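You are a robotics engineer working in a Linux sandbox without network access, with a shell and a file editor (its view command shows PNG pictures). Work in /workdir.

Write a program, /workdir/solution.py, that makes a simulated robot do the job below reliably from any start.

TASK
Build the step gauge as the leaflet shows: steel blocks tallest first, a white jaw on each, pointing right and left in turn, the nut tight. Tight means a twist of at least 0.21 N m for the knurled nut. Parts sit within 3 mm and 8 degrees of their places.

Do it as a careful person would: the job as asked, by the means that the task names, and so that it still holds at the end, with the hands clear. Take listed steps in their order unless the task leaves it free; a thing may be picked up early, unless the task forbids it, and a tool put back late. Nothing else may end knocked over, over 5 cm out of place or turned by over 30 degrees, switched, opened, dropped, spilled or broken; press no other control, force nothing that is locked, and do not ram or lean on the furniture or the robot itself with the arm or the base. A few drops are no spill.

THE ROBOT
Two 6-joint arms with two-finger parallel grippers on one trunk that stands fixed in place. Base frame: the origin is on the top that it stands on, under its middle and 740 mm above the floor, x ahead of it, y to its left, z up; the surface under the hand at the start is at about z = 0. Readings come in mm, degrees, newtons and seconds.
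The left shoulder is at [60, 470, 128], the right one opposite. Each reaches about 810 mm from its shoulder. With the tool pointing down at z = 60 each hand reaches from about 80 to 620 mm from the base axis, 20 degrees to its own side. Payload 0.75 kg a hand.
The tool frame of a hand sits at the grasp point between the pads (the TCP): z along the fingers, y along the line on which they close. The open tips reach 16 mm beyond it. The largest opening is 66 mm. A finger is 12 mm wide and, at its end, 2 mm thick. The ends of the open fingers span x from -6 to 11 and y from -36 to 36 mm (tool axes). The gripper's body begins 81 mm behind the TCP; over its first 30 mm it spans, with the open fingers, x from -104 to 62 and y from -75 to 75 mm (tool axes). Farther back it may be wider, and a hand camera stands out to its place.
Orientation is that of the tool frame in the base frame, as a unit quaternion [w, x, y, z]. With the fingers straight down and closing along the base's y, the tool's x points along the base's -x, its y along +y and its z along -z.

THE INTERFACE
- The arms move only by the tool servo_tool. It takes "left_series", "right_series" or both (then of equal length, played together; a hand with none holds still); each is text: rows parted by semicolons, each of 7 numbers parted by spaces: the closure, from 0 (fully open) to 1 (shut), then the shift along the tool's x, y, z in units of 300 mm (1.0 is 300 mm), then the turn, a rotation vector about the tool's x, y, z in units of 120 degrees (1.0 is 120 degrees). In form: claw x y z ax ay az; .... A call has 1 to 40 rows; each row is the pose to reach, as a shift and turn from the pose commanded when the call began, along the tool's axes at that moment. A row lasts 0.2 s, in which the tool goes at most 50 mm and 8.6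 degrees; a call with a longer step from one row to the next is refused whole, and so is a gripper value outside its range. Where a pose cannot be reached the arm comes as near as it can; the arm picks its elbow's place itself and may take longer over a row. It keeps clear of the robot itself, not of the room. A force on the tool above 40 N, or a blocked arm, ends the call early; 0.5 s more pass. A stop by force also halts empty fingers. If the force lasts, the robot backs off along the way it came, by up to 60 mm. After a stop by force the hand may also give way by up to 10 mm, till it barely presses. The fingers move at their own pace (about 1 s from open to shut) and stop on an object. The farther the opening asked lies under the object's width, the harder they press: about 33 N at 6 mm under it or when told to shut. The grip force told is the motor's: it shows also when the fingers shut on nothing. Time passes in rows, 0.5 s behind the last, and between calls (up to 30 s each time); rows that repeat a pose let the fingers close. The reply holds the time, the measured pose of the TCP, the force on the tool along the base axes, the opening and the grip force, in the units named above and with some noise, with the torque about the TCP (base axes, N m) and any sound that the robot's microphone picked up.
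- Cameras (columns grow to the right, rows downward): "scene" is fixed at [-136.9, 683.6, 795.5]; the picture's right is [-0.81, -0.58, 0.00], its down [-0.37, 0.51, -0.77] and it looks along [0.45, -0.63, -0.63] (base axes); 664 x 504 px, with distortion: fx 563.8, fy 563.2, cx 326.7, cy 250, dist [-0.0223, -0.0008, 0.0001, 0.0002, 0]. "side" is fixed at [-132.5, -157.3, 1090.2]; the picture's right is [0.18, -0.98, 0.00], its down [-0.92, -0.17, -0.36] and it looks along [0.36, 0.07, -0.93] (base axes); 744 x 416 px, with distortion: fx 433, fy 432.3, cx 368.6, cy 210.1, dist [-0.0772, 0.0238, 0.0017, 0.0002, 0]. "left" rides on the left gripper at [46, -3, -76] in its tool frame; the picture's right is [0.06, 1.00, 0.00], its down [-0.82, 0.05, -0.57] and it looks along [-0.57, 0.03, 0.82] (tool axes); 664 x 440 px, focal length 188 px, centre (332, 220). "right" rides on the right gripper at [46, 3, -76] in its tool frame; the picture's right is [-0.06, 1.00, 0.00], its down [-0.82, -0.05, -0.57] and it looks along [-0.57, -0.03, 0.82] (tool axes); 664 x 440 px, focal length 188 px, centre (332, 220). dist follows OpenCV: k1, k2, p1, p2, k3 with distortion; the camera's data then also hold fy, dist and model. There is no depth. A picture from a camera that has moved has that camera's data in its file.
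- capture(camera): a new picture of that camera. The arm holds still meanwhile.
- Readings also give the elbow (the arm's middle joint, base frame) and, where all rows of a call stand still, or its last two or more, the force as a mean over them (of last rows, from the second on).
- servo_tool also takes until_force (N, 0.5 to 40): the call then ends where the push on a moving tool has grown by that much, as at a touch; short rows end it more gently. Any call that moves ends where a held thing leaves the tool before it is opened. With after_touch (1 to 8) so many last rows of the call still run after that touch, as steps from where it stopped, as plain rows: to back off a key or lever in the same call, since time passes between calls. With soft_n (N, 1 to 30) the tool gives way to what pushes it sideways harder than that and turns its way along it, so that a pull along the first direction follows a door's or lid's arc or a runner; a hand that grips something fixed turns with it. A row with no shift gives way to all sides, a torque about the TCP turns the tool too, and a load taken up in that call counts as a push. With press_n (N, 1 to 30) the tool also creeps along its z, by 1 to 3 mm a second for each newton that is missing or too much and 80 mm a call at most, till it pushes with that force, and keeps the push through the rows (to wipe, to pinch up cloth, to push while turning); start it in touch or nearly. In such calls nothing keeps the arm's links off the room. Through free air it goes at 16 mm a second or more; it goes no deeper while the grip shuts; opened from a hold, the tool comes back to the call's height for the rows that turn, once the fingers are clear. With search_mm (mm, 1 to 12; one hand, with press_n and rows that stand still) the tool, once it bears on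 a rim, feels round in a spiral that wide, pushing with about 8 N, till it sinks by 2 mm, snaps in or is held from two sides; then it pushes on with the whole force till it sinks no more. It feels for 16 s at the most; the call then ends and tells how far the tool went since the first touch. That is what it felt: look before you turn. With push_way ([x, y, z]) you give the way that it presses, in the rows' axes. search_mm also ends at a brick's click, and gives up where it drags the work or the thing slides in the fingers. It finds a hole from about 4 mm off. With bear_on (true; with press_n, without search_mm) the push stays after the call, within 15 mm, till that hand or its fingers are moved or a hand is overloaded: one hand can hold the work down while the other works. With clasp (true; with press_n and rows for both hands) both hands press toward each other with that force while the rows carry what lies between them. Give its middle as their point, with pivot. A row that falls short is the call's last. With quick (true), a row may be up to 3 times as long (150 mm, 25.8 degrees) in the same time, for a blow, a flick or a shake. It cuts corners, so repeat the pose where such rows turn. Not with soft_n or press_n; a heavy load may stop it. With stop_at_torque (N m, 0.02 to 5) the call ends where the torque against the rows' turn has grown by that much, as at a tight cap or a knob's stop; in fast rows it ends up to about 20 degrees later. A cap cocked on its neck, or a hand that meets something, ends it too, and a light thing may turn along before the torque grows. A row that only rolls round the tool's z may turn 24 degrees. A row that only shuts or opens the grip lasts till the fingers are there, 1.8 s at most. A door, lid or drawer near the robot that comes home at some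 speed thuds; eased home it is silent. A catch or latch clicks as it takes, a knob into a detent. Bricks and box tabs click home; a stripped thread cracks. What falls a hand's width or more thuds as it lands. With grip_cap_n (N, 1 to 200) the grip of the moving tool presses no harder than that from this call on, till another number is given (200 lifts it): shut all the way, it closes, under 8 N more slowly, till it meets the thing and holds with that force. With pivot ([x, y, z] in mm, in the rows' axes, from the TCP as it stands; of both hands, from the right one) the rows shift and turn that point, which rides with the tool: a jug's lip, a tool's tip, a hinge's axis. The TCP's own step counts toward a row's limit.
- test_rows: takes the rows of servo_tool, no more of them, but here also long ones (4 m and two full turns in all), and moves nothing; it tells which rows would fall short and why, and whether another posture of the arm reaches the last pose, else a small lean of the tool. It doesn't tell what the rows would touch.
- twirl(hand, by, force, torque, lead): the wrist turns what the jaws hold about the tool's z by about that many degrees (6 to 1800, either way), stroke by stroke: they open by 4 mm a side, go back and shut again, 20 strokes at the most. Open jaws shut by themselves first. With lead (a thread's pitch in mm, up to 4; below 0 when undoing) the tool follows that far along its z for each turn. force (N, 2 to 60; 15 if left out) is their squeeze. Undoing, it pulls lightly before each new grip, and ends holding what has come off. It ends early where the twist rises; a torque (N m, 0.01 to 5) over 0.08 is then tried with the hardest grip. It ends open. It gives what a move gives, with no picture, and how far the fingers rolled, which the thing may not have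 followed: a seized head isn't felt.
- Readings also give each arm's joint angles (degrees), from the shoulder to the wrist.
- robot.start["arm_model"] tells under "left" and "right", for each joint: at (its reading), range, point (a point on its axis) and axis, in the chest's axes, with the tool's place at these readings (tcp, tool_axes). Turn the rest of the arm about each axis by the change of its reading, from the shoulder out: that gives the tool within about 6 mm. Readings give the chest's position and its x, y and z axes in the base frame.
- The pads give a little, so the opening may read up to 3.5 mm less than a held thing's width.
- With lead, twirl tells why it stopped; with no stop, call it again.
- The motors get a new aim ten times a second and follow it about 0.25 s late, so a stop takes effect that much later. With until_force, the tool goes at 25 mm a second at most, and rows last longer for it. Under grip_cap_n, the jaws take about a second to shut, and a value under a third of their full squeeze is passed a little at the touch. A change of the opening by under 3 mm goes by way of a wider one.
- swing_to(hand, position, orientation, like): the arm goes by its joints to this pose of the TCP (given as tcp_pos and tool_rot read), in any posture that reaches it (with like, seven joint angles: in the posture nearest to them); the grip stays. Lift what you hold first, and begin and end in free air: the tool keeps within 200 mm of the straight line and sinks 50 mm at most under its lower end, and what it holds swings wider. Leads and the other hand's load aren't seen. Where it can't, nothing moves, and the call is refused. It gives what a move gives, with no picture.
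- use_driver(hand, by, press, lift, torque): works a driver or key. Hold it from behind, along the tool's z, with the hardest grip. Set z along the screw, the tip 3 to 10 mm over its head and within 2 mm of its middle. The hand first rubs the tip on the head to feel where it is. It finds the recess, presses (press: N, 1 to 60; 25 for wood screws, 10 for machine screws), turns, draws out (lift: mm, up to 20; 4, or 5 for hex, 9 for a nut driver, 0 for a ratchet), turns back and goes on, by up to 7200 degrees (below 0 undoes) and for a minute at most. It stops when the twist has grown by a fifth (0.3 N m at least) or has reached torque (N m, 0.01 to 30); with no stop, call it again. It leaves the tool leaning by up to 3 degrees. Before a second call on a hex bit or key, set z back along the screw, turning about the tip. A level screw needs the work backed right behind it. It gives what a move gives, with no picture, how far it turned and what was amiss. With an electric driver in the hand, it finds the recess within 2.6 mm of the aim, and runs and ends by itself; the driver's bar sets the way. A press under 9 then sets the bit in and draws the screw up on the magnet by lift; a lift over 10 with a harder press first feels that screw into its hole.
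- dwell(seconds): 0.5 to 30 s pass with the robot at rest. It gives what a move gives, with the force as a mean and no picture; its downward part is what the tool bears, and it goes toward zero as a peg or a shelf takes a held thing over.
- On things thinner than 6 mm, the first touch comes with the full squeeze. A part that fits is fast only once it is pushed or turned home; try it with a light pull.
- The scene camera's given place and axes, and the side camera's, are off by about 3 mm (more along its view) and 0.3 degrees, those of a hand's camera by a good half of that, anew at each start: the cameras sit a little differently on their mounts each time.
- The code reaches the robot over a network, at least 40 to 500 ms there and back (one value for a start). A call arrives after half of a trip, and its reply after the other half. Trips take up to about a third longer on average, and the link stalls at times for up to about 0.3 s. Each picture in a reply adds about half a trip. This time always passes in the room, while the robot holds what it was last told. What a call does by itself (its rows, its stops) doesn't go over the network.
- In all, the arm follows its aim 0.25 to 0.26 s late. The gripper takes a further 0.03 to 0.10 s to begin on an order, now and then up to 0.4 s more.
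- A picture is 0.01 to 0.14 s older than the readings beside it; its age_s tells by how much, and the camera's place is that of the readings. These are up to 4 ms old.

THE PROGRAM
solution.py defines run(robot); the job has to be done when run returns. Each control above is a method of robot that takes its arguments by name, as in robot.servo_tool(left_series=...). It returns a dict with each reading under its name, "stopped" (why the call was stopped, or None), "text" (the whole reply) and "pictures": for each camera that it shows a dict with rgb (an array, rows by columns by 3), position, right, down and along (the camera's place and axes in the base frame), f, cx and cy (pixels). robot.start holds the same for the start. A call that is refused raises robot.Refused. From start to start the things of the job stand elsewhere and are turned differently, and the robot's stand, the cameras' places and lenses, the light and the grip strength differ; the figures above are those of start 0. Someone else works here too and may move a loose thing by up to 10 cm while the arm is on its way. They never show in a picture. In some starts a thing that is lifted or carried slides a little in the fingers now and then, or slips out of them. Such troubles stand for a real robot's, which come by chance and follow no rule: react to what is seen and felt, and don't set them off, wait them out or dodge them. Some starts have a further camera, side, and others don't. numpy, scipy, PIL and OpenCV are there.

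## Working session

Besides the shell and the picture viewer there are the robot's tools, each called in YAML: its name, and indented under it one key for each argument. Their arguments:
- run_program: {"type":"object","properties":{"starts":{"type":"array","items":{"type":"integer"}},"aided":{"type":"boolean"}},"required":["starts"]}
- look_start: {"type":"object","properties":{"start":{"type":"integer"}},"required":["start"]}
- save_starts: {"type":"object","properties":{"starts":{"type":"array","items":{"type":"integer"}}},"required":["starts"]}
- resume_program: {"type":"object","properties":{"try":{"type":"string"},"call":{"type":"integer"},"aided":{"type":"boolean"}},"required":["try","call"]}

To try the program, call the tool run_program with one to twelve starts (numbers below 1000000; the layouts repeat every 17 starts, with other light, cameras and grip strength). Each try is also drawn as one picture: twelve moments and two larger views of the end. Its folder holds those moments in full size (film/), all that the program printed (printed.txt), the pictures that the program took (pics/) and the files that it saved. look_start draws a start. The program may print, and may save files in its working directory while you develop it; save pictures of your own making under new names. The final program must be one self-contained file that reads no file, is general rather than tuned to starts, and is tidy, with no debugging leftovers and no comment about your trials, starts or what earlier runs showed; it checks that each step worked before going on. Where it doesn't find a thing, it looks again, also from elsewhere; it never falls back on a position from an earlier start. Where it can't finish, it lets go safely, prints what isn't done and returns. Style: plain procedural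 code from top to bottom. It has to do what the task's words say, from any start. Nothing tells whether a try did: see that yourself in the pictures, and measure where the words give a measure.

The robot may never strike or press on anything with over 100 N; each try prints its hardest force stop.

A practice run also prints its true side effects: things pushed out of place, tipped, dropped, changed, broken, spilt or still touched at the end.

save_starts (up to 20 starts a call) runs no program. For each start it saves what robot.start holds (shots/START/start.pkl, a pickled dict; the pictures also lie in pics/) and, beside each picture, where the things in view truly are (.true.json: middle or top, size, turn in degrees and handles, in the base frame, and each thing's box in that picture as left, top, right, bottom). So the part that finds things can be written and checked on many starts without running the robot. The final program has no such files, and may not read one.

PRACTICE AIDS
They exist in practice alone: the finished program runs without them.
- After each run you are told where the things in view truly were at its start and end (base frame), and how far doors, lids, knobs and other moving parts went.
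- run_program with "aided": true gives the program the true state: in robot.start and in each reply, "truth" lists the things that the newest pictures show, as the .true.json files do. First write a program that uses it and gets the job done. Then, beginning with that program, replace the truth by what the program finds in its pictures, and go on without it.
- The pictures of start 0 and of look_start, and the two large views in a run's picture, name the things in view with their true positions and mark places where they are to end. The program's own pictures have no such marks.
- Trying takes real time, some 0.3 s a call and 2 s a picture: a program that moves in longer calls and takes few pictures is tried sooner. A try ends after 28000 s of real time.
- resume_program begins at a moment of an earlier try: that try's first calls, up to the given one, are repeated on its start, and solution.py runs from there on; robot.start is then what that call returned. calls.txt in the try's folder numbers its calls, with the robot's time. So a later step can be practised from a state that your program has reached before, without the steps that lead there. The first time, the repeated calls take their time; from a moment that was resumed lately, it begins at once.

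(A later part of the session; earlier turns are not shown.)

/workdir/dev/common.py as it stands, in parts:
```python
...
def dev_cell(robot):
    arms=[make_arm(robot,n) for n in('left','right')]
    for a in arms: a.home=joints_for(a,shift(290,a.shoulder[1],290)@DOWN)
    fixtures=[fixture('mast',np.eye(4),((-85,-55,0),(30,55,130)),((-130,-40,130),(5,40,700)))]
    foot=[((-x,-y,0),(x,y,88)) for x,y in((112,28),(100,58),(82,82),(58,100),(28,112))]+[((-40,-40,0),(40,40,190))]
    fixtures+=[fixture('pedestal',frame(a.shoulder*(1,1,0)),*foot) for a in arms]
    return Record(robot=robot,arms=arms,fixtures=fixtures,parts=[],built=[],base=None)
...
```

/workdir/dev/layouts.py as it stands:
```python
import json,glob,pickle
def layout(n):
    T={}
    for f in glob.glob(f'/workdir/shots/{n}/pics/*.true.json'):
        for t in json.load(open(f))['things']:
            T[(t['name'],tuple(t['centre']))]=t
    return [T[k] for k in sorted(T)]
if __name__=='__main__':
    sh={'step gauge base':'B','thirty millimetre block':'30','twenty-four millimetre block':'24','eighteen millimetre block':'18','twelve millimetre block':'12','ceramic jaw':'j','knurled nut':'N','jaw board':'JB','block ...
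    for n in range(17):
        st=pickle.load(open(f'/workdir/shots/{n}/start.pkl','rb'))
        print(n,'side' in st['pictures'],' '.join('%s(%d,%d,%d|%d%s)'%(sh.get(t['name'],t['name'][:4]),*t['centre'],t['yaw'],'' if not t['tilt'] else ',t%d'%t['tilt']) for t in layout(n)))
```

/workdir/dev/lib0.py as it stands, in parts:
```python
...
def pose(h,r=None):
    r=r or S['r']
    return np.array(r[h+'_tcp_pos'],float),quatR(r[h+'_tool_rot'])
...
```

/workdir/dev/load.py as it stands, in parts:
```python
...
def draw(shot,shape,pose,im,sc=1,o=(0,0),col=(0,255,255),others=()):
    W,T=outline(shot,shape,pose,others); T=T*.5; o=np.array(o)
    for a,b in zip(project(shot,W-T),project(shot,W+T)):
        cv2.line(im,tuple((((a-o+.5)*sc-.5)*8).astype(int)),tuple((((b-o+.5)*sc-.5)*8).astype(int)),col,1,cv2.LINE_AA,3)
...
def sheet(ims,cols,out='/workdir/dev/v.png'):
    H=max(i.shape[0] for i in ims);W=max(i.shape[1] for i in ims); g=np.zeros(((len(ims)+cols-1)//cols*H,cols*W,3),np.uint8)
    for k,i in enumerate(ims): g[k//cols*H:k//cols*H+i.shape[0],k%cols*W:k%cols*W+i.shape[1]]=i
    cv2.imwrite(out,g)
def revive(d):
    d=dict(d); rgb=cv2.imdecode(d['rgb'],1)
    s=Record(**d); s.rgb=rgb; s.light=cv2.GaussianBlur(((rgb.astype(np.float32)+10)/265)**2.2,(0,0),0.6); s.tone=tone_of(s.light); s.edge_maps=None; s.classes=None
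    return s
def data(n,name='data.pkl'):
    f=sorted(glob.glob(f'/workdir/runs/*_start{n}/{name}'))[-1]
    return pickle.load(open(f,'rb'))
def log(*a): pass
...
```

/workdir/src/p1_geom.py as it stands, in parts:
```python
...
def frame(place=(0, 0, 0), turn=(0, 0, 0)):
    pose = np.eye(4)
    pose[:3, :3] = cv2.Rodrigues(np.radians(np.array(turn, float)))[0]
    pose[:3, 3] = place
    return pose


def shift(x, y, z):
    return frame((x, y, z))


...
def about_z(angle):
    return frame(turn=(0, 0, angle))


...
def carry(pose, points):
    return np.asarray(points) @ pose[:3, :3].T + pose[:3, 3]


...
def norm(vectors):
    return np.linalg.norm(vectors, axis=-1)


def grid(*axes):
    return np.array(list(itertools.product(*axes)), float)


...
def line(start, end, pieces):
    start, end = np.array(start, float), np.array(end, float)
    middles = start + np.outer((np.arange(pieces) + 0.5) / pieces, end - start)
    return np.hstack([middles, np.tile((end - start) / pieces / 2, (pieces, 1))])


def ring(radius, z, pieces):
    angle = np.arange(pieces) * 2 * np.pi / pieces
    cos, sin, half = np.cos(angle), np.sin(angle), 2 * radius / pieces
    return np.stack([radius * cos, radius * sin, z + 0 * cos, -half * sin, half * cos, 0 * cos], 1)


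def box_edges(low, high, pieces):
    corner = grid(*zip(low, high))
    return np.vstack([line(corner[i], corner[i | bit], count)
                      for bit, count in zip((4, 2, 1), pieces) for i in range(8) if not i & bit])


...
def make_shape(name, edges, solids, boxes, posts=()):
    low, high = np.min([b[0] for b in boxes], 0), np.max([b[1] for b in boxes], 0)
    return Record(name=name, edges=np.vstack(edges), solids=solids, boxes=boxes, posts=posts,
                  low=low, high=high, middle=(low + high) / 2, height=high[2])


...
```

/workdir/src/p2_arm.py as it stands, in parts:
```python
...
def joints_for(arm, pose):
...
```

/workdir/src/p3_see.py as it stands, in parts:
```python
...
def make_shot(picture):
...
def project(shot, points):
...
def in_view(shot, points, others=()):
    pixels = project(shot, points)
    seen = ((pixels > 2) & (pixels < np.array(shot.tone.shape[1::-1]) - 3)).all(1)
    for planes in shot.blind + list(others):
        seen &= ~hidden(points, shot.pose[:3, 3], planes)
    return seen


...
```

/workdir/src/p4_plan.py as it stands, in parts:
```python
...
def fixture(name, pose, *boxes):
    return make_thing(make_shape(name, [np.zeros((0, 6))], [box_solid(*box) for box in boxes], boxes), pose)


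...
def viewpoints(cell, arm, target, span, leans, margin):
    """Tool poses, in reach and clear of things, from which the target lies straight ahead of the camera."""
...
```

View /workdir/runs/024_start0/film.png

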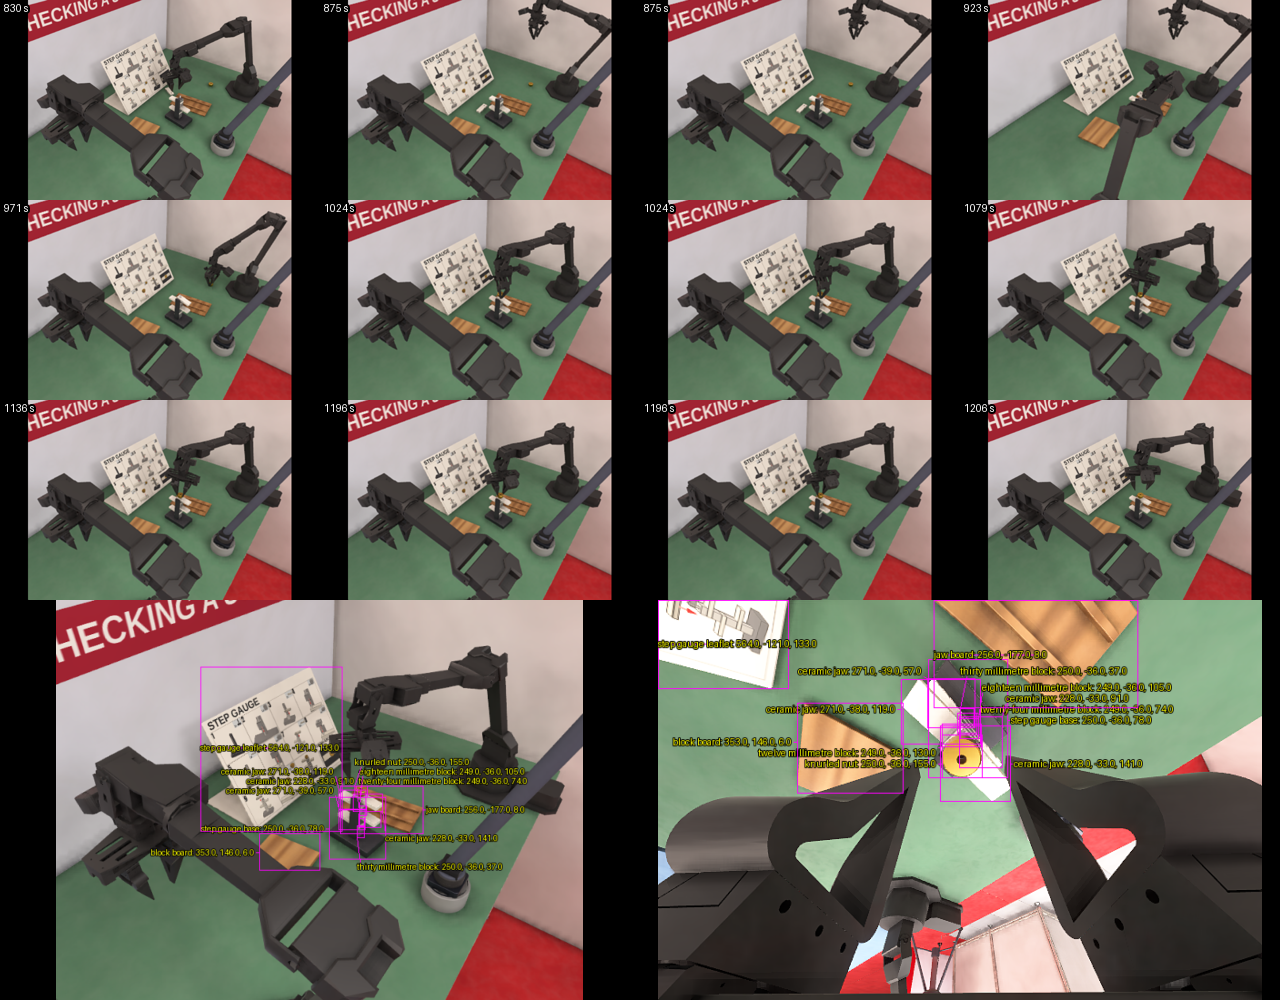

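```bash
cd /workdir && python3 dev/layouts.py; ls runs; ls runs/024_start0 runs/024_start0/film; cat shots/0/pics/*scene*.true.json | head -c 1500
```

```text
0 True BB(353,146,6|-83) j(173,-325,5|-32) j(215,-188,21|85) j(357,-179,17|-26,t29) j(379,-325,5|-138) 18(368,168,21|152) JB(256,-177,8|-84) N(246,-401,9|-143) B(249,-37,78|-7) 30(367,75,27|154) 12(125,5,6|-142) 24(158,200,12|-124)
1 True BB(367,226,6|-93) j(200,-163,5|-15) j(291,-75,5|-12) j(379,-64,5|158) j(451,-138,16|116,t18) 18(401,231,21|116) JB(356,-177,8|-94) N(433,-291,9|-15) B(192,52,78|-148) step(605,17,133|-87) 30(410,155,27|-130) 12(253,152,6|43) 24(252,280,12|-98)
2 True BB(284,263,6|-72) j(131,-238,17|30,t18) j(159,-101,9|-117,t7) j(268,-158,18|-155,t33) j(400,-237,5|125) 18(328,306,21|59) JB(170,-189,8|-83) N(26,-229,9|-179) B(236,18,78|22) 30(327,240,27|-78) 12(92,148,6|-174) 24(141,309,12|-129)
3 True BB(334,364,6|-117) j(205,-49,15|93,t19) j(295,-23,16|-120,t18) j(325,-152,9|-27,t7) j(376,-30,14|-144,t16) 18(322,316,21|-2) JB(309,-72,8|-101) N(203,-276,9|-39) B(112,134,78|-97) step(621,65,133|-80) 30(365,212,15|91) 12(421,234,6|120) 24(315,371,24|-66)
4 True BB(291,275,6|-106) j(248,-251,15|83,t17) j(261,-82,5|144) j(357,-193,21|-85) j(384,-74,5|47) 18(330,368,12|167,t90) JB(332,-195,8|-85) N(370,-322,9|89) B(151,50,78|45) step(577,-48,133|-90) 30(321,170,15|-81) 12(282,59,6|127) 24(159,262,12|152)
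5 True BB(322,345,6|-83) j(189,-52,9|154,t10) j(260,-28,5|-80) j(366,-74,14|-66,t15) j(388,-208,10|125,t8) 18(302,389,21|-97) JB(300,-130,8|-90) N(153,-149,9|129) B(265,110,78|96) step(551,69,133|-90) 30(434,304,12|-174,t90) 12(195,260,6|144) 24(203,313,12|8)
6 True BB(223,184,6|-58) j(271,-231,17|161,t10) j(349,-149,5|155) j(409,-264,20|-50,t18) j(444,-141,5|174) 18(410,318,9|114) JB(350,-230,8|-90) N(113,-157,9|-87) B(211,-17,78|-59) step(611,12,133|-96) 30(315,135,15|133) 12(213,202,18|155) 24(151,203,24|-131)
7 True BB(288,330,6|-92) j(176,-110,14|-170,t15) j(261,-36,5|-122) j(357,-34,5|21) j(395,-131,13|-11) 18(304,434,9|1) JB(300,-130,8|-90) N(349,-232,9|-145) B(274,139,78|77) step(550,153,133|-85) 30(347,286,27|127) 12(65,240,6|-65) 24(183,378,12|82)
8 True BB(195,352,6|-90) j(140,-237,15|58,t24) j(263,-250,5|55) j(294,-41,5|12) j(375,-51,5|87) 18(289,350,12|166,t90) JB(229,-172,8|-62) N(223,-287,9|-139) B(149,83,78|-60) step(543,130,133|-94) 30(333,261,15|-121) 12(280,190,6|55) 24(205,415,24|85)
9 True BB(268,365,6|-77) j(96,-70,15|1,t21) j(241,-74,21|153) j(268,-219,5|151) j(370,-46,5|175) 18(314,433,21|84) JB(202,-75,8|-87) N(188,-175,9|67) B(314,107,78|-158) step(561,190,133|-81) 30(327,219,15|-8) 12(243,295,18|-76) 24(203,406,24|6)
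10 True BB(243,165,6|-77) j(194,-156,17|-65,t18) j(291,-315,5|-22) j(309,-204,21|-93) j(387,-269,13|124,t14) 18(437,272,9|-83) JB(284,-203,8|-93) N(284,-402,9|166) B(236,-27,78|71) 30(433,166,15|-156) 12(395,76,6|-126) 24(250,204,24|-162)
11 True BB(381,349,6|-78) j(212,-155,5|-42) j(313,-234,13|-122,t14) j(424,-214,15|162,t18) j(448,-82,5|-27) 18(466,351,15|92,t37) JB(359,-170,8|-85) N(341,-319,9|150) B(217,40,78|54) step(627,39,133|-90) 30(485,253,12|-140,t90) 12(301,205,6|75) 24(245,310,12|24)
12 True BB(249,193,6|-83) j(102,-146,5|130) j(195,-234,20|103,t11) j(298,-227,21|-94) j(341,-109,5|-129) 18(321,288,9|-86) JB(273,-225,8|-94) N(112,-331,9|98) B(186,-9,78|95) step(506,-101,133|-92) 30(263,239,27|-3) 12(249,156,18|35) 24(161,331,12|100)
13 True BB(336,344,6|-108) j(154,-37,19|-12,t16) j(228,-30,20|93,t12) j(240,-248,5|-95) j(311,-104,9|53,t21) 18(326,246,12|-7,t90) JB(199,-48,8|-86) N(363,-225,9|114) B(330,92,78|11) step(555,49,133|-93) 30(353,221,15|37) 12(125,98,6|-152) 24(292,385,24|5)
14 True BB(384,296,6|-79) j(224,-87,5|-41) j(325,-180,21|-90) j(380,-84,5|99) j(444,-146,19|171,t38) 18(409,299,21|166) JB(350,-180,8|-90) N(261,-283,9|165) B(254,108,78|90) step(647,45,133|-79) 30(408,170,15|-127) 12(332,93,6|51) 24(330,303,24|86)
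15 True BB(255,205,6|-93) j(227,-284,9|52,t7) j(296,-153,5|180) j(382,-263,21|-74) j(424,-220,21|-82) 18(401,350,9|-44) JB(358,-270,8|-74) N(251,-403,9|-102) B(338,-53,78|39) 30(283,182,27|-159) 12(228,244,18|-161) 24(350,320,12|-148)
16 True BB(206,231,6|-70) j(48,-189,5|114) j(152,-260,5|177) j(178,-99,10|75,t8) j(250,-74,5|162) 18(213,304,21|110) N(197,-314,9|-127) B(132,44,78|-101) 30(249,210,27|-76) 12(-30,158,6|-15) 24(74,318,12|-114)
002_start1
003_start12
004_start12
005_start0
006_start0
006_start1
006_start2
006_start6
007_start1
008_start0
008_start4
009_start18
009_start19
009_start20
009_start22
009_start23
009_start24
009_start25
009_start28
010_start0
011_start0
012_start0
013_start0
014_start0
015_start0
016_start0
017_start0
018_start0
019_start0
020_start0
021_start0
022_start0
023_start0
024_start0
runs/024_start0:
calls.txt
film
film.png
pics
printed.txt
shots.pkl
solution.py

runs/024_start0/film:
00_830s.png
01_875s.png
02_875s.png
03_923s.png
04_971s.png
05_1024s.png
06_1024s.png
07_1079s.png
08_1136s.png
09_1196s.png
10_1196s.png
11_1206s.png
{"time_s": 0.0, "things": [{"name": "step gauge base", "centre": [249.0, -37.0, 78.0], "size": [120.0, 75.0, 156.0], "yaw": -7.0, "tilt": 0, "foot_top_z": [0.0, 156.0], "box": [345, 240, 415, 326]}, {"name": "thirty millimetre block", "centre": [367.0, 75.0, 27.0], "size": [24.0, 24.0, 30.0], "yaw": 154.0, "tilt": 0, "foot_top_z": [12.0, 42.0], "box": [290, 289, 306, 310]}, {"name": "ceramic jaw", "centre": [173.0, -325.0, 5.0], "size": [68.0, 24.0, 10.0], "yaw": -32.0, "tilt": 0, "foot_top_z": [0.0, 10.0], "box": [462, 230, 489, 253]}, {"name": "twenty-four millimetre block", "centre": [158.0, 200.0, 12.0], "size": [24.0, 24.0, 24.0], "yaw": -124.0, "tilt": 0, "foot_top_z": [0.0, 24.0], "box": [342, 389, 360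, 413]}, {"name": "ceramic jaw", "centre": [215.0, -188.0, 21.0], "size": [68.0, 24.0, 10.0], "yaw": 85.0, "tilt": 0, "foot_top_z": [16.0, 26.0], "box": [417, 249, 444, 273]}, {"name": "eighteen millimetre block", "centre": [368.0, 168.0, 21.0], "size": [24.0, 24.0, 18.0], "yaw": 152.0, "tilt": 0, "foot_top_z": [12.0, 30.0]}, {"name": "ceramic jaw", "centre": [379.0, -325.0, 5.0], "size": [68.0, 24.0, 10.0], "yaw": -138.0, "tilt": 0, "foot_top_z": [0.0, 10.0], "box": [381, 206, 411, 216]}, {"name": "twelve millimetre block", "centre": [125.0, 5.0, 6.0], "size": [24.0, 24.0, 12.0], "yaw": -142.0, "tilt": 0, "foot_top_z": [0.0, 12.0], "box": [416, 333, 433, 347]}, {"name": "ceramic jaw", "centre": [357.0, -179.0, 17.0], "size": [68.0, 24.0, 10.0], "yaw": -26.0, "tilt": 29, 
```

```bash
cd /workdir && cat > dev/sv1.py <<'E'
exec(open('/workdir/dev/load.py').read())
n=int(sys.argv[1]); D=data(n)
ims=[revive(d).rgb[::-1,::-1,::-1][130:,:].copy() for d in D['survey']]
sheet(ims,3)
E
python3 dev/sv1.py 4
```

```text
(no output)
```

View /workdir/dev/v.png

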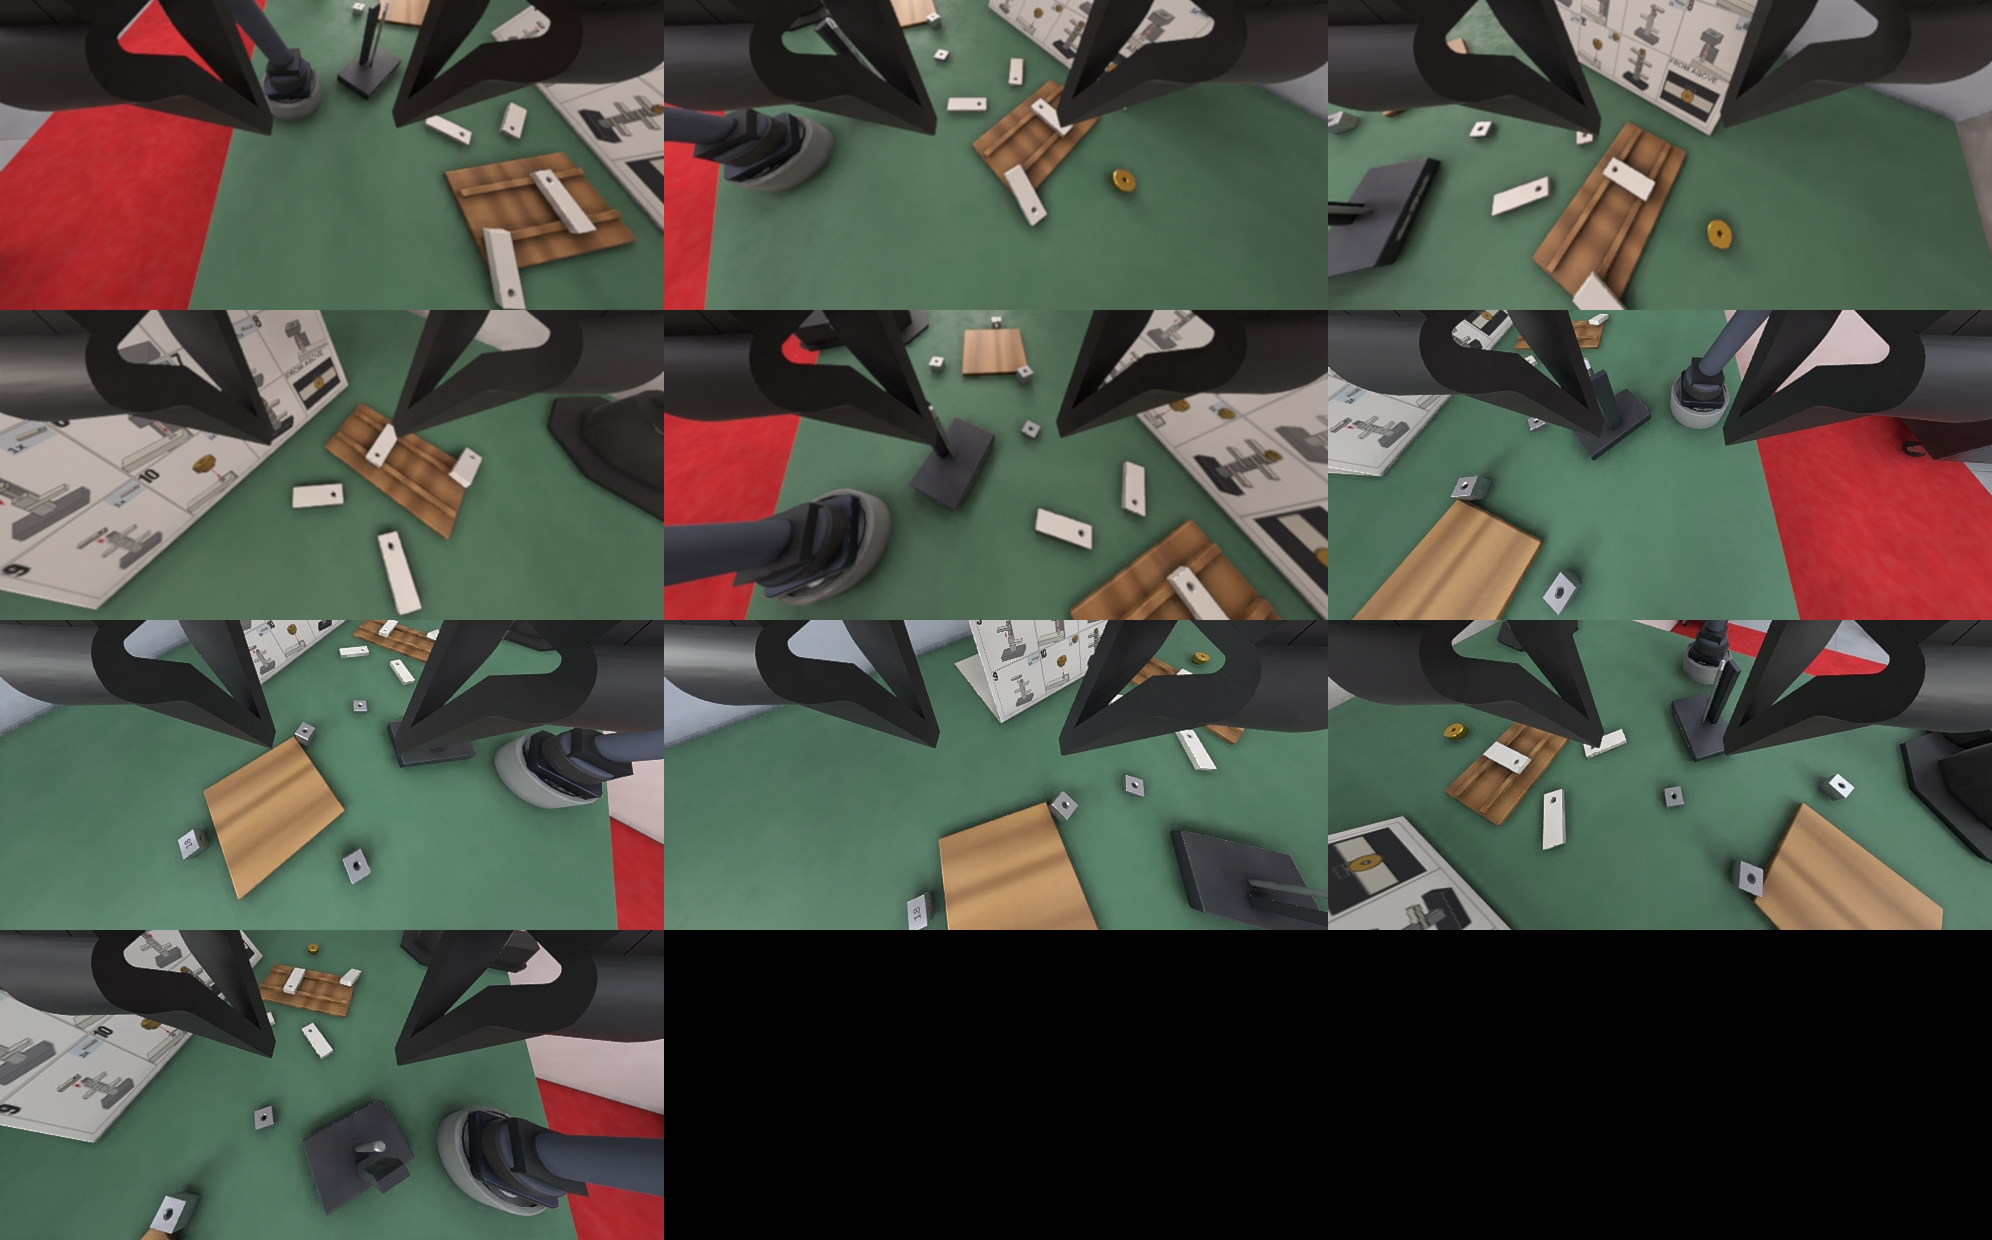

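View /workdir/dev/sheet_scene0.png

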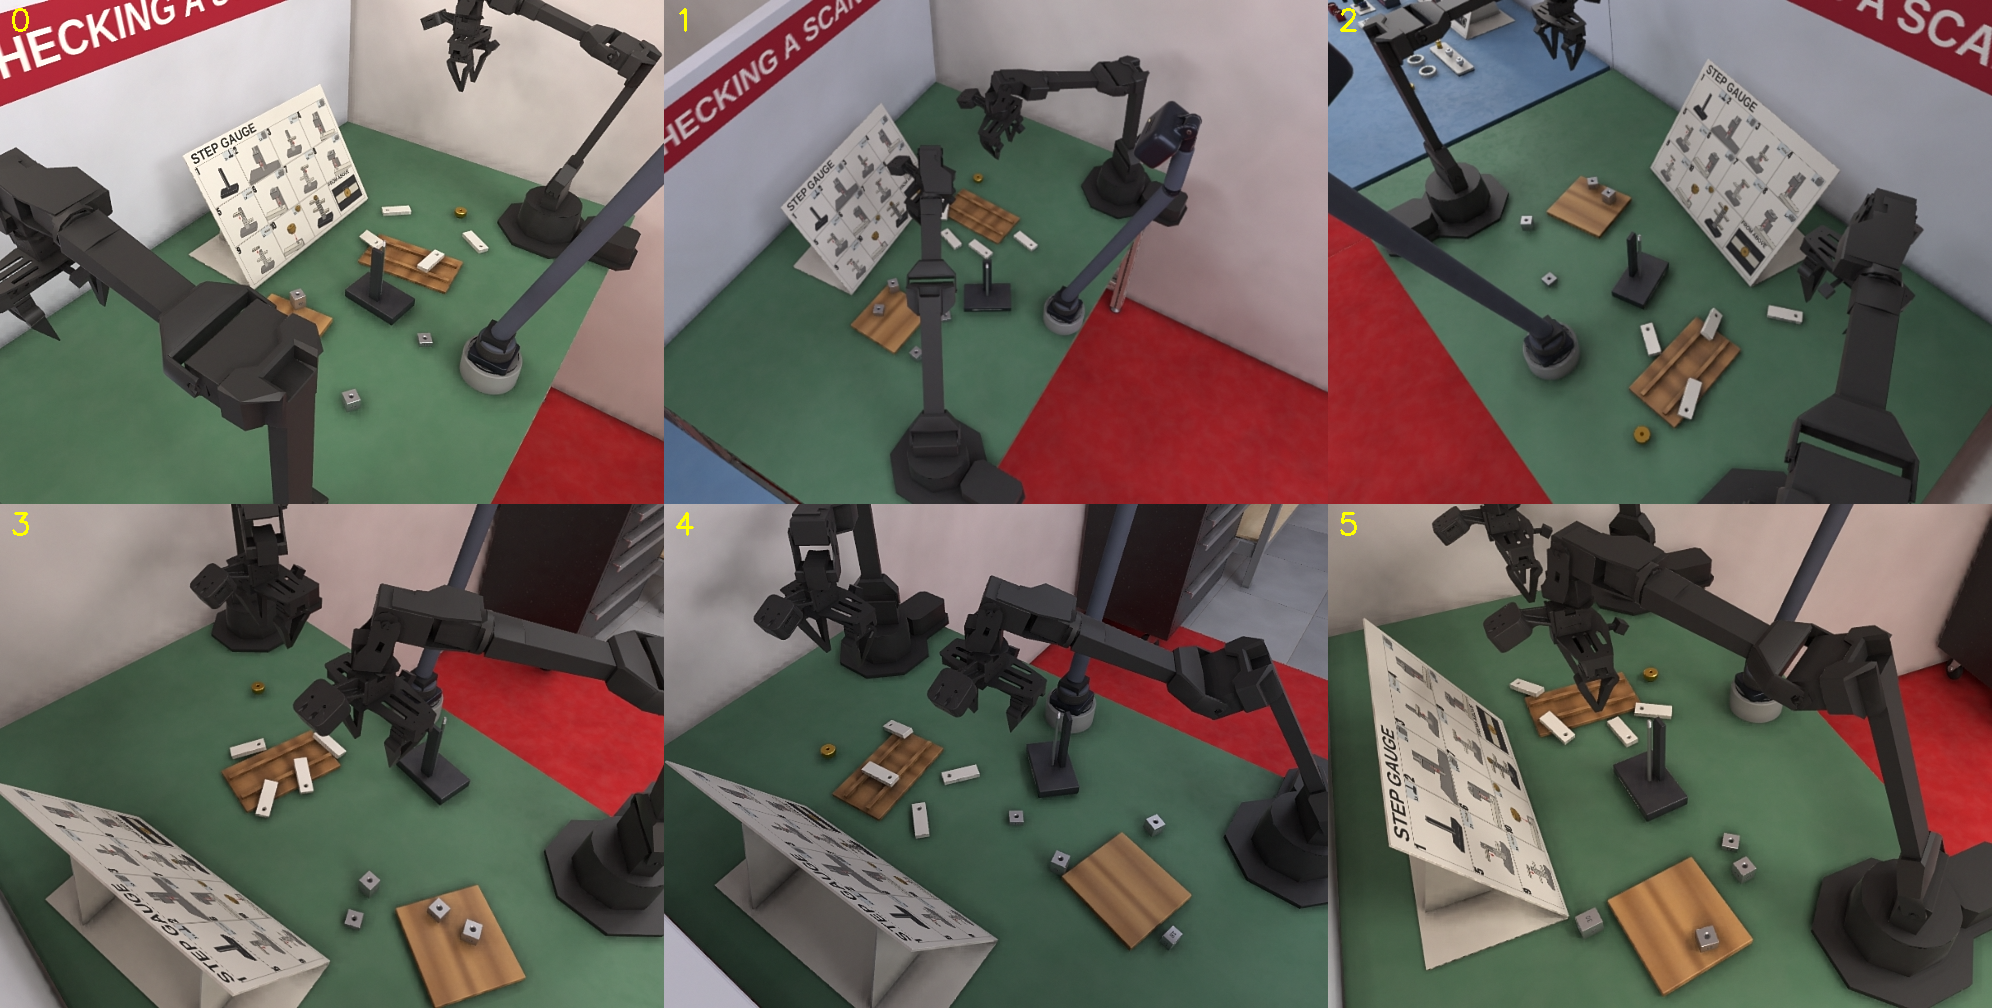

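```bash
cd /workdir && cat > dev/col1.py <<'E'
exec(open('/workdir/dev/load.py').read())
R={}
for n in (0,4,18,19,20,22,23,24,28):
    D=data(n)
    for cam,d in [(k,v) for k,v in D['fixed'].items()]+[(d['arm'].name,d) for d in D['survey']]:
        s=revive(d); L=np.log(cv2.GaussianBlur(s.rgb.astype(np.float32),(0,0),0.7)+10)
        F=np.dstack([L[...,0]-L[...,1],L[...,2]-L[...,1],L[...,1]])
        def samp(P):
            P=np.array(P,float); P=P[in_view(s,P)]
            p=project(s,P).round().astype(int); return F[p[:,1],p[:,0]]
        tb=np.median(samp(grid(range(100,400,10),range(-400,400,10),[0])),0); R.setdefault('table',[]).append(tb)
        for t in D['truth']:
            if t['tilt'] or 'leaf' in t['name']: continue
            P=frame((*t['centre'][:2],t['foot_top_z'][1] if 'base' not in t['name'] else 20),(0,0,t['yaw']))
            if cam in('left','right') and norm(P[:3,3]-s.pose[:3,3])>420: continue
            k=t['name'].split()[-1] if 'board' not in t['name'] else t['name']
            v=samp(carry(P,ring(35 if k in('base',) or 'board' in k else 7,0,12)[:,:3]))
            if len(v)==12: m=np.median(v,0); R.setdefault(k,[]).append(np.r_[m,m-tb])
for k,v in R.items():
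    v=np.array(v); print(k,len(v)); print(np.percentile(v,[0,5,25,50,75,95,100],axis=0).T)
E
python3 dev/col1.py
```

```text
table 108
[[-0.32 -0.31 -0.25 -0.23 -0.21 -0.16 -0.1 ]
 [-0.3  -0.28 -0.25 -0.22 -0.2  -0.18 -0.15]
 [ 4.55  4.73  4.81  4.89  5.01  5.11  5.23]]
base 55
[[-0.07 -0.02  0.02  0.04  0.06  0.08  0.09]
 [-0.06 -0.03  0.    0.03  0.05  0.08  0.11]
 [ 3.98  4.08  4.22  4.32  4.41  4.61  4.81]
 [ 0.16  0.23  0.26  0.28  0.29  0.3   0.31]
 [ 0.18  0.22  0.24  0.25  0.26  0.27  0.28]
 [-0.72 -0.66 -0.62 -0.56 -0.5  -0.36 -0.19]]
block 153
[[-0.03 -0.01  0.03  0.05  0.08  0.1   0.16]
 [-0.08 -0.07 -0.03 -0.01  0.01  0.04  0.06]
 [ 4.08  4.87  5.03  5.15  5.3   5.51  5.57]
 [ 0.19  0.24  0.28  0.3   0.31  0.32  0.4 ]
 [ 0.14  0.17  0.21  0.22  0.23  0.24  0.25]
 [-0.54  0.04  0.17  0.24  0.38  0.57  0.66]]
jaw 114
[[-0.04 -0.    0.01  0.04  0.06  0.07  0.1 ]
 [-0.12 -0.1  -0.06 -0.04 -0.02 -0.    0.01]
 [ 5.1   5.24  5.34  5.39  5.55  5.58  5.58]
 [ 0.1   0.16  0.25  0.28  0.31  0.32  0.33]
 [ 0.13  0.15  0.17  0.17  0.18  0.23  0.27]
 [ 0.35  0.47  0.52  0.55  0.59  0.63  0.69]]
nut 38
[[ 0.1   0.22  0.25  0.27  0.29  0.33  0.36]
 [-0.87 -0.86 -0.83 -0.77 -0.75 -0.69 -0.45]
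 [ 4.57  4.59  4.7   4.85  4.92  5.09  5.15]
 [ 0.34  0.43  0.48  0.51  0.54  0.55  0.56]
 [-0.65 -0.63 -0.6  -0.57 -0.54 -0.45 -0.25]
 [-0.23 -0.2  -0.11 -0.05  0.03  0.21  0.26]]
jaw board 57
[[ 0.26  0.27  0.31  0.33  0.35  0.38  0.4 ]
 [-0.43 -0.42 -0.38 -0.35 -0.32 -0.3  -0.24]
 [ 4.37  4.42  4.54  4.66  4.76  4.88  5.  ]
 [ 0.44  0.48  0.53  0.56  0.6   0.62  0.62]
 [-0.19 -0.18 -0.16 -0.14 -0.11 -0.08 -0.07]
 [-0.42 -0.35 -0.3  -0.25 -0.19 -0.08 -0.02]]
block board 35
[[ 0.07  0.18  0.26  0.3   0.32  0.33  0.35]
 [-0.46 -0.43 -0.4  -0.35 -0.32 -0.22  0.01]
 [ 4.29  4.64  4.85  4.93  5.06  5.11  5.13]
 [ 0.32  0.44  0.52  0.54  0.55  0.56  0.56]
 [-0.17 -0.16 -0.14 -0.13 -0.12 -0.03  0.21]
 [-0.32 -0.14  0.03  0.07  0.12  0.17  0.2 ]]
```

```bash
cd /workdir && cat > dev/lf1.py <<'E'
exec(open('/workdir/dev/load.py').read())
sys.path.insert(0,'/workdir'); from dev.layouts import layout
def start(n): return pickle.load(open(f'/workdir/shots/{n}/start.pkl','rb'))
ims=[]
top=float(sys.argv[1])
A,B_,C,D_=(-210,-96.5,0),(210,-96.5,0),(210,top,265),(-210,top,265)
L=make_shape('l',[line(A,B_,30),line(B_,C,30),line(C,D_,30),line(D_,A,30),box_edges((-210,-96.5,0),(210,96.5,1),(30,20,1))],[],[((-210,-97,0),(210,97,265))])
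for n in (1,3,4,5,7,8):
    t=[t for t in layout(n) if 'leaf' in t['name']][0]; print(t)
    s=make_shot(start(n)['pictures']['scene']); im=s.rgb[:,:,::-1].copy()
    draw(s,L,shift(*t['centre'][:2],0)@about_z(t['yaw']),im); ims.append(im)
sheet(ims,3)
E
python3 dev/lf1.py 33
```

```text
{'name': 'step gauge leaflet', 'centre': [605.0, 17.0, 133.0], 'size': [420.0, 193.0, 265.0], 'yaw': -87.0, 'tilt': 0, 'foot_top_z': [0.0, 265.0], 'box': [139, 211, 470, 440]}
{'name': 'step gauge leaflet', 'centre': [621.0, 65.0, 133.0], 'size': [420.0, 193.0, 265.0], 'yaw': -80.0, 'tilt': 0, 'foot_top_z': [0.0, 265.0], 'box': [168, 210, 417, 403]}
{'name': 'step gauge leaflet', 'centre': [577.0, -48.0, 133.0], 'size': [420.0, 193.0, 265.0], 'yaw': -90.0, 'tilt': 0, 'foot_top_z': [0.0, 265.0], 'box': [146, 230, 423, 427]}
{'name': 'step gauge leaflet', 'centre': [551.0, 69.0, 133.0], 'size': [420.0, 193.0, 265.0], 'yaw': -90.0, 'tilt': 0, 'foot_top_z': [0.0, 265.0], 'box': [141, 194, 483, 437]}
{'name': 'step gauge leaflet', 'centre': [550.0, 153.0, 133.0], 'size': [420.0, 193.0, 265.0], 'yaw': -85.0, 'tilt': 0, 'foot_top_z': [0.0, 265.0], 'box': [140, 213, 498, 440]}
{'name': 'step gauge leaflet', 'centre': [543.0, 130.0, 133.0], 'size': [420.0, 193.0, 265.0], 'yaw': -94.0, 'tilt': 0, 'foot_top_z': [0.0, 265.0], 'box': [176, 182, 522, 440]}
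```

View /workdir/dev/v.png

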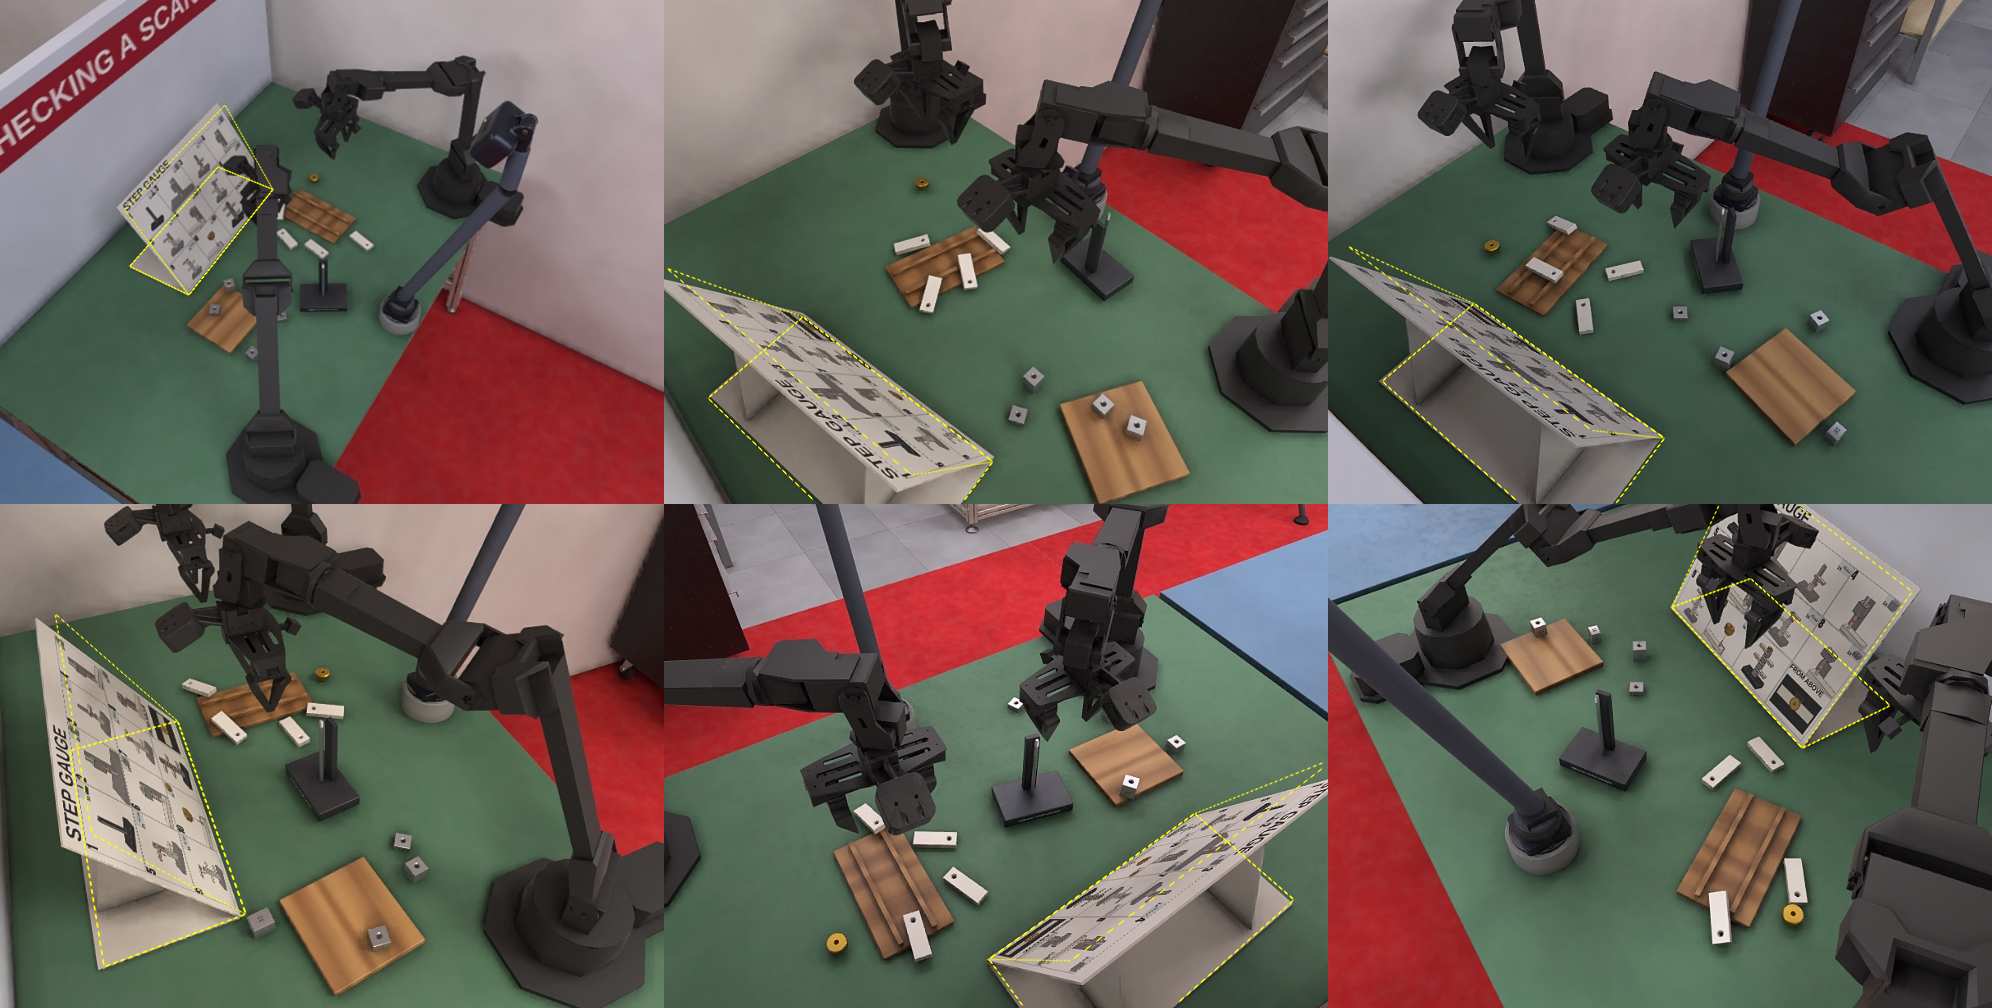

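```bash
cd /workdir && cat > dev/sv2.py <<'E'
exec(open('/workdir/dev/load.py').read()); exec(open('/workdir/dev/common.py').read())
for n in range(17):
    st=pickle.load(open(f'/workdir/shots/{n}/start.pkl','rb'))
    print(n,st['left_tcp_pos'],st['right_tcp_pos'],st['chest position'],st['arm_model']['left']['point'][1],list(st['pictures']))
cell=dev_cell(Record(start=st)); cell.base=fixture('unseen',np.eye(4),((150,-560,0),(800,560,265)))
a=cell.arms[0]
for x,y in ((60,230),(230,330),(420,330),(420,100),(230,80),(230,200),(400,0)):
    for span in (390,420):
        g=viewpoints(cell,a,np.array([x,y,0.]),span,(0,15,30),10)
        print(x,y,span,len(g),[ (p[:3,3].round(),joints_for(a,p).round()) for p in g[:1]])
E
python3 dev/sv2.py
```

```text
0 [397.0, 470.6, 299.1] [312.5, -469.6, 304.6] [0.0, -0.1, 128.2] [60.0, 470.0, 0.0] ['scene', 'right', 'left', 'side']
1 [350.9, 39.1, 224.6] [295.6, -193.8, 286.1] [0.1, 0.2, 127.7] [60.0, 470.0, 0.0] ['scene', 'right', 'left', 'side']
2 [396.5, 471.1, 255.6] [300.2, -330.7, 259.6] [0.1, 0.0, 128.1] [60.0, 470.0, 0.0] ['scene', 'right', 'left', 'side']
3 [316.4, 157.2, 262.9] [266.9, -109.2, 279.1] [0.0, -0.1, 128.0] [60.0, 470.0, 0.0] ['scene', 'right', 'left', 'side']
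4 [288.1, 8.7, 224.3] [336.4, -247.3, 262.1] [0.1, 0.2, 128.0] [60.0, 470.0, 0.0] ['scene', 'right', 'left', 'side']
5 [342.1, 84.3, 225.2] [361.7, -208.0, 225.8] [0.0, 0.2, 128.0] [60.0, 470.0, 0.0] ['scene', 'right', 'left', 'side']
6 [287.6, 19.0, 224.3] [385.6, -412.6, 302.8] [0.1, 0.2, 127.9] [60.0, 470.0, 0.0] ['scene', 'right', 'left', 'side']
7 [320.6, 147.0, 226.2] [330.5, -122.5, 225.4] [0.1, -0.1, 127.9] [60.0, 470.0, 0.0] ['scene', 'right', 'left', 'side']
8 [351.1, 33.0, 224.3] [362.9, -263.0, 226.0] [-0.1, 0.2, 128.0] [60.0, 470.0, 0.0] ['scene', 'right', 'left', 'side']
9 [341.9, 83.9, 224.6] [316.0, -156.8, 248.5] [-0.2, -0.1, 128.1] [60.0, 470.0, 0.0] ['scene', 'right', 'left', 'side']
10 [396.5, 470.5, 276.1] [280.6, -341.8, 281.9] [0.1, 0.3, 127.9] [60.0, 470.0, 0.0] ['scene', 'right', 'left', 'side']
11 [288.4, 16.0, 224.5] [314.8, -275.7, 337.6] [0.1, -0.0, 128.0] [60.0, 470.0, 0.0] ['scene', 'right', 'left', 'side']
12 [397.1, 469.1, 284.9] [302.7, -333.5, 290.7] [-0.1, -0.1, 128.3] [60.0, 470.0, 0.0] ['scene', 'right', 'left', 'side']
13 [331.6, 120.1, 262.5] [307.0, -173.6, 268.5] [-0.3, -0.0, 128.1] [60.0, 470.0, 0.0] ['scene', 'right', 'left', 'side']
14 [342.5, 81.8, 224.9] [286.2, -207.7, 289.4] [-0.0, -0.0, 128.0] [60.0, 470.0, 0.0] ['scene', 'right', 'left', 'side']
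15 [395.3, 470.5, 203.5] [273.8, -316.1, 351.6] [0.2, -0.1, 128.0] [60.0, 470.0, 0.0] ['scene', 'right', 'left', 'side']
16 [395.1, 469.6, 202.9] [337.4, -477.1, 347.6] [-0.2, 0.0, 128.0] [60.0, 470.0, 0.0] ['scene', 'right', 'left', 'side']
60 230 390 52 [(array([ 60., 184., 314.]), array([-90., -12.,  86.,  -0., 105.,   0.]))]
60 230 420 42 [(array([ 60., 184., 344.]), array([-90., -10.,  78.,  -0., 112.,   0.]))]
230 330 390 51 [(array([266., 301., 314.]), array([-39., -16.,  90.,  -0., 106.,   0.]))]
230 330 420 42 [(array([266., 301., 344.]), array([-39., -14.,  82.,  -0., 112.,   0.]))]
420 330 390 38 [(array([435., 286., 314.]), array([-26.,  16.,  52.,  -0., 112.,  45.]))]
420 330 420 24 [(array([378., 346., 344.]), array([-21., -10.,  80.,   0.,  95.,  -0.]))]
420 100 390 12 [(array([394., 126., 315.]), array([-46.,  18.,  50.,  -0.,  97.,   0.]))]
420 100 420 18 [(array([389., 132., 344.]), array([-46.,  20.,  40.,  -0., 105.,   0.]))]
230 80 390 32 [(array([185.,  69., 314.]), array([-73.,  17.,  51.,  -0., 113.,  94.]))]
230 80 420 26 [(array([212., 121., 344.]), array([-66.,  -2.,  71.,  -0.,  96.,   0.]))]
230 200 390 56 [(array([255., 161., 314.]), array([-58.,   4.,  69.,  -0., 108.,   0.]))]
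230 200 420 37 [(array([187., 183., 344.]), array([-66.,  -5.,  73.,  -0., 112.,  92.]))]
400 0 390 5 [(array([311.,  46., 301.]), array([-60.,  20.,  49.,   2.,  96.,  94.]))]
400 0 420 9 [(array([307.,  52., 330.]), array([-60.,  22.,  40.,   2., 103.,  95.]))]
```

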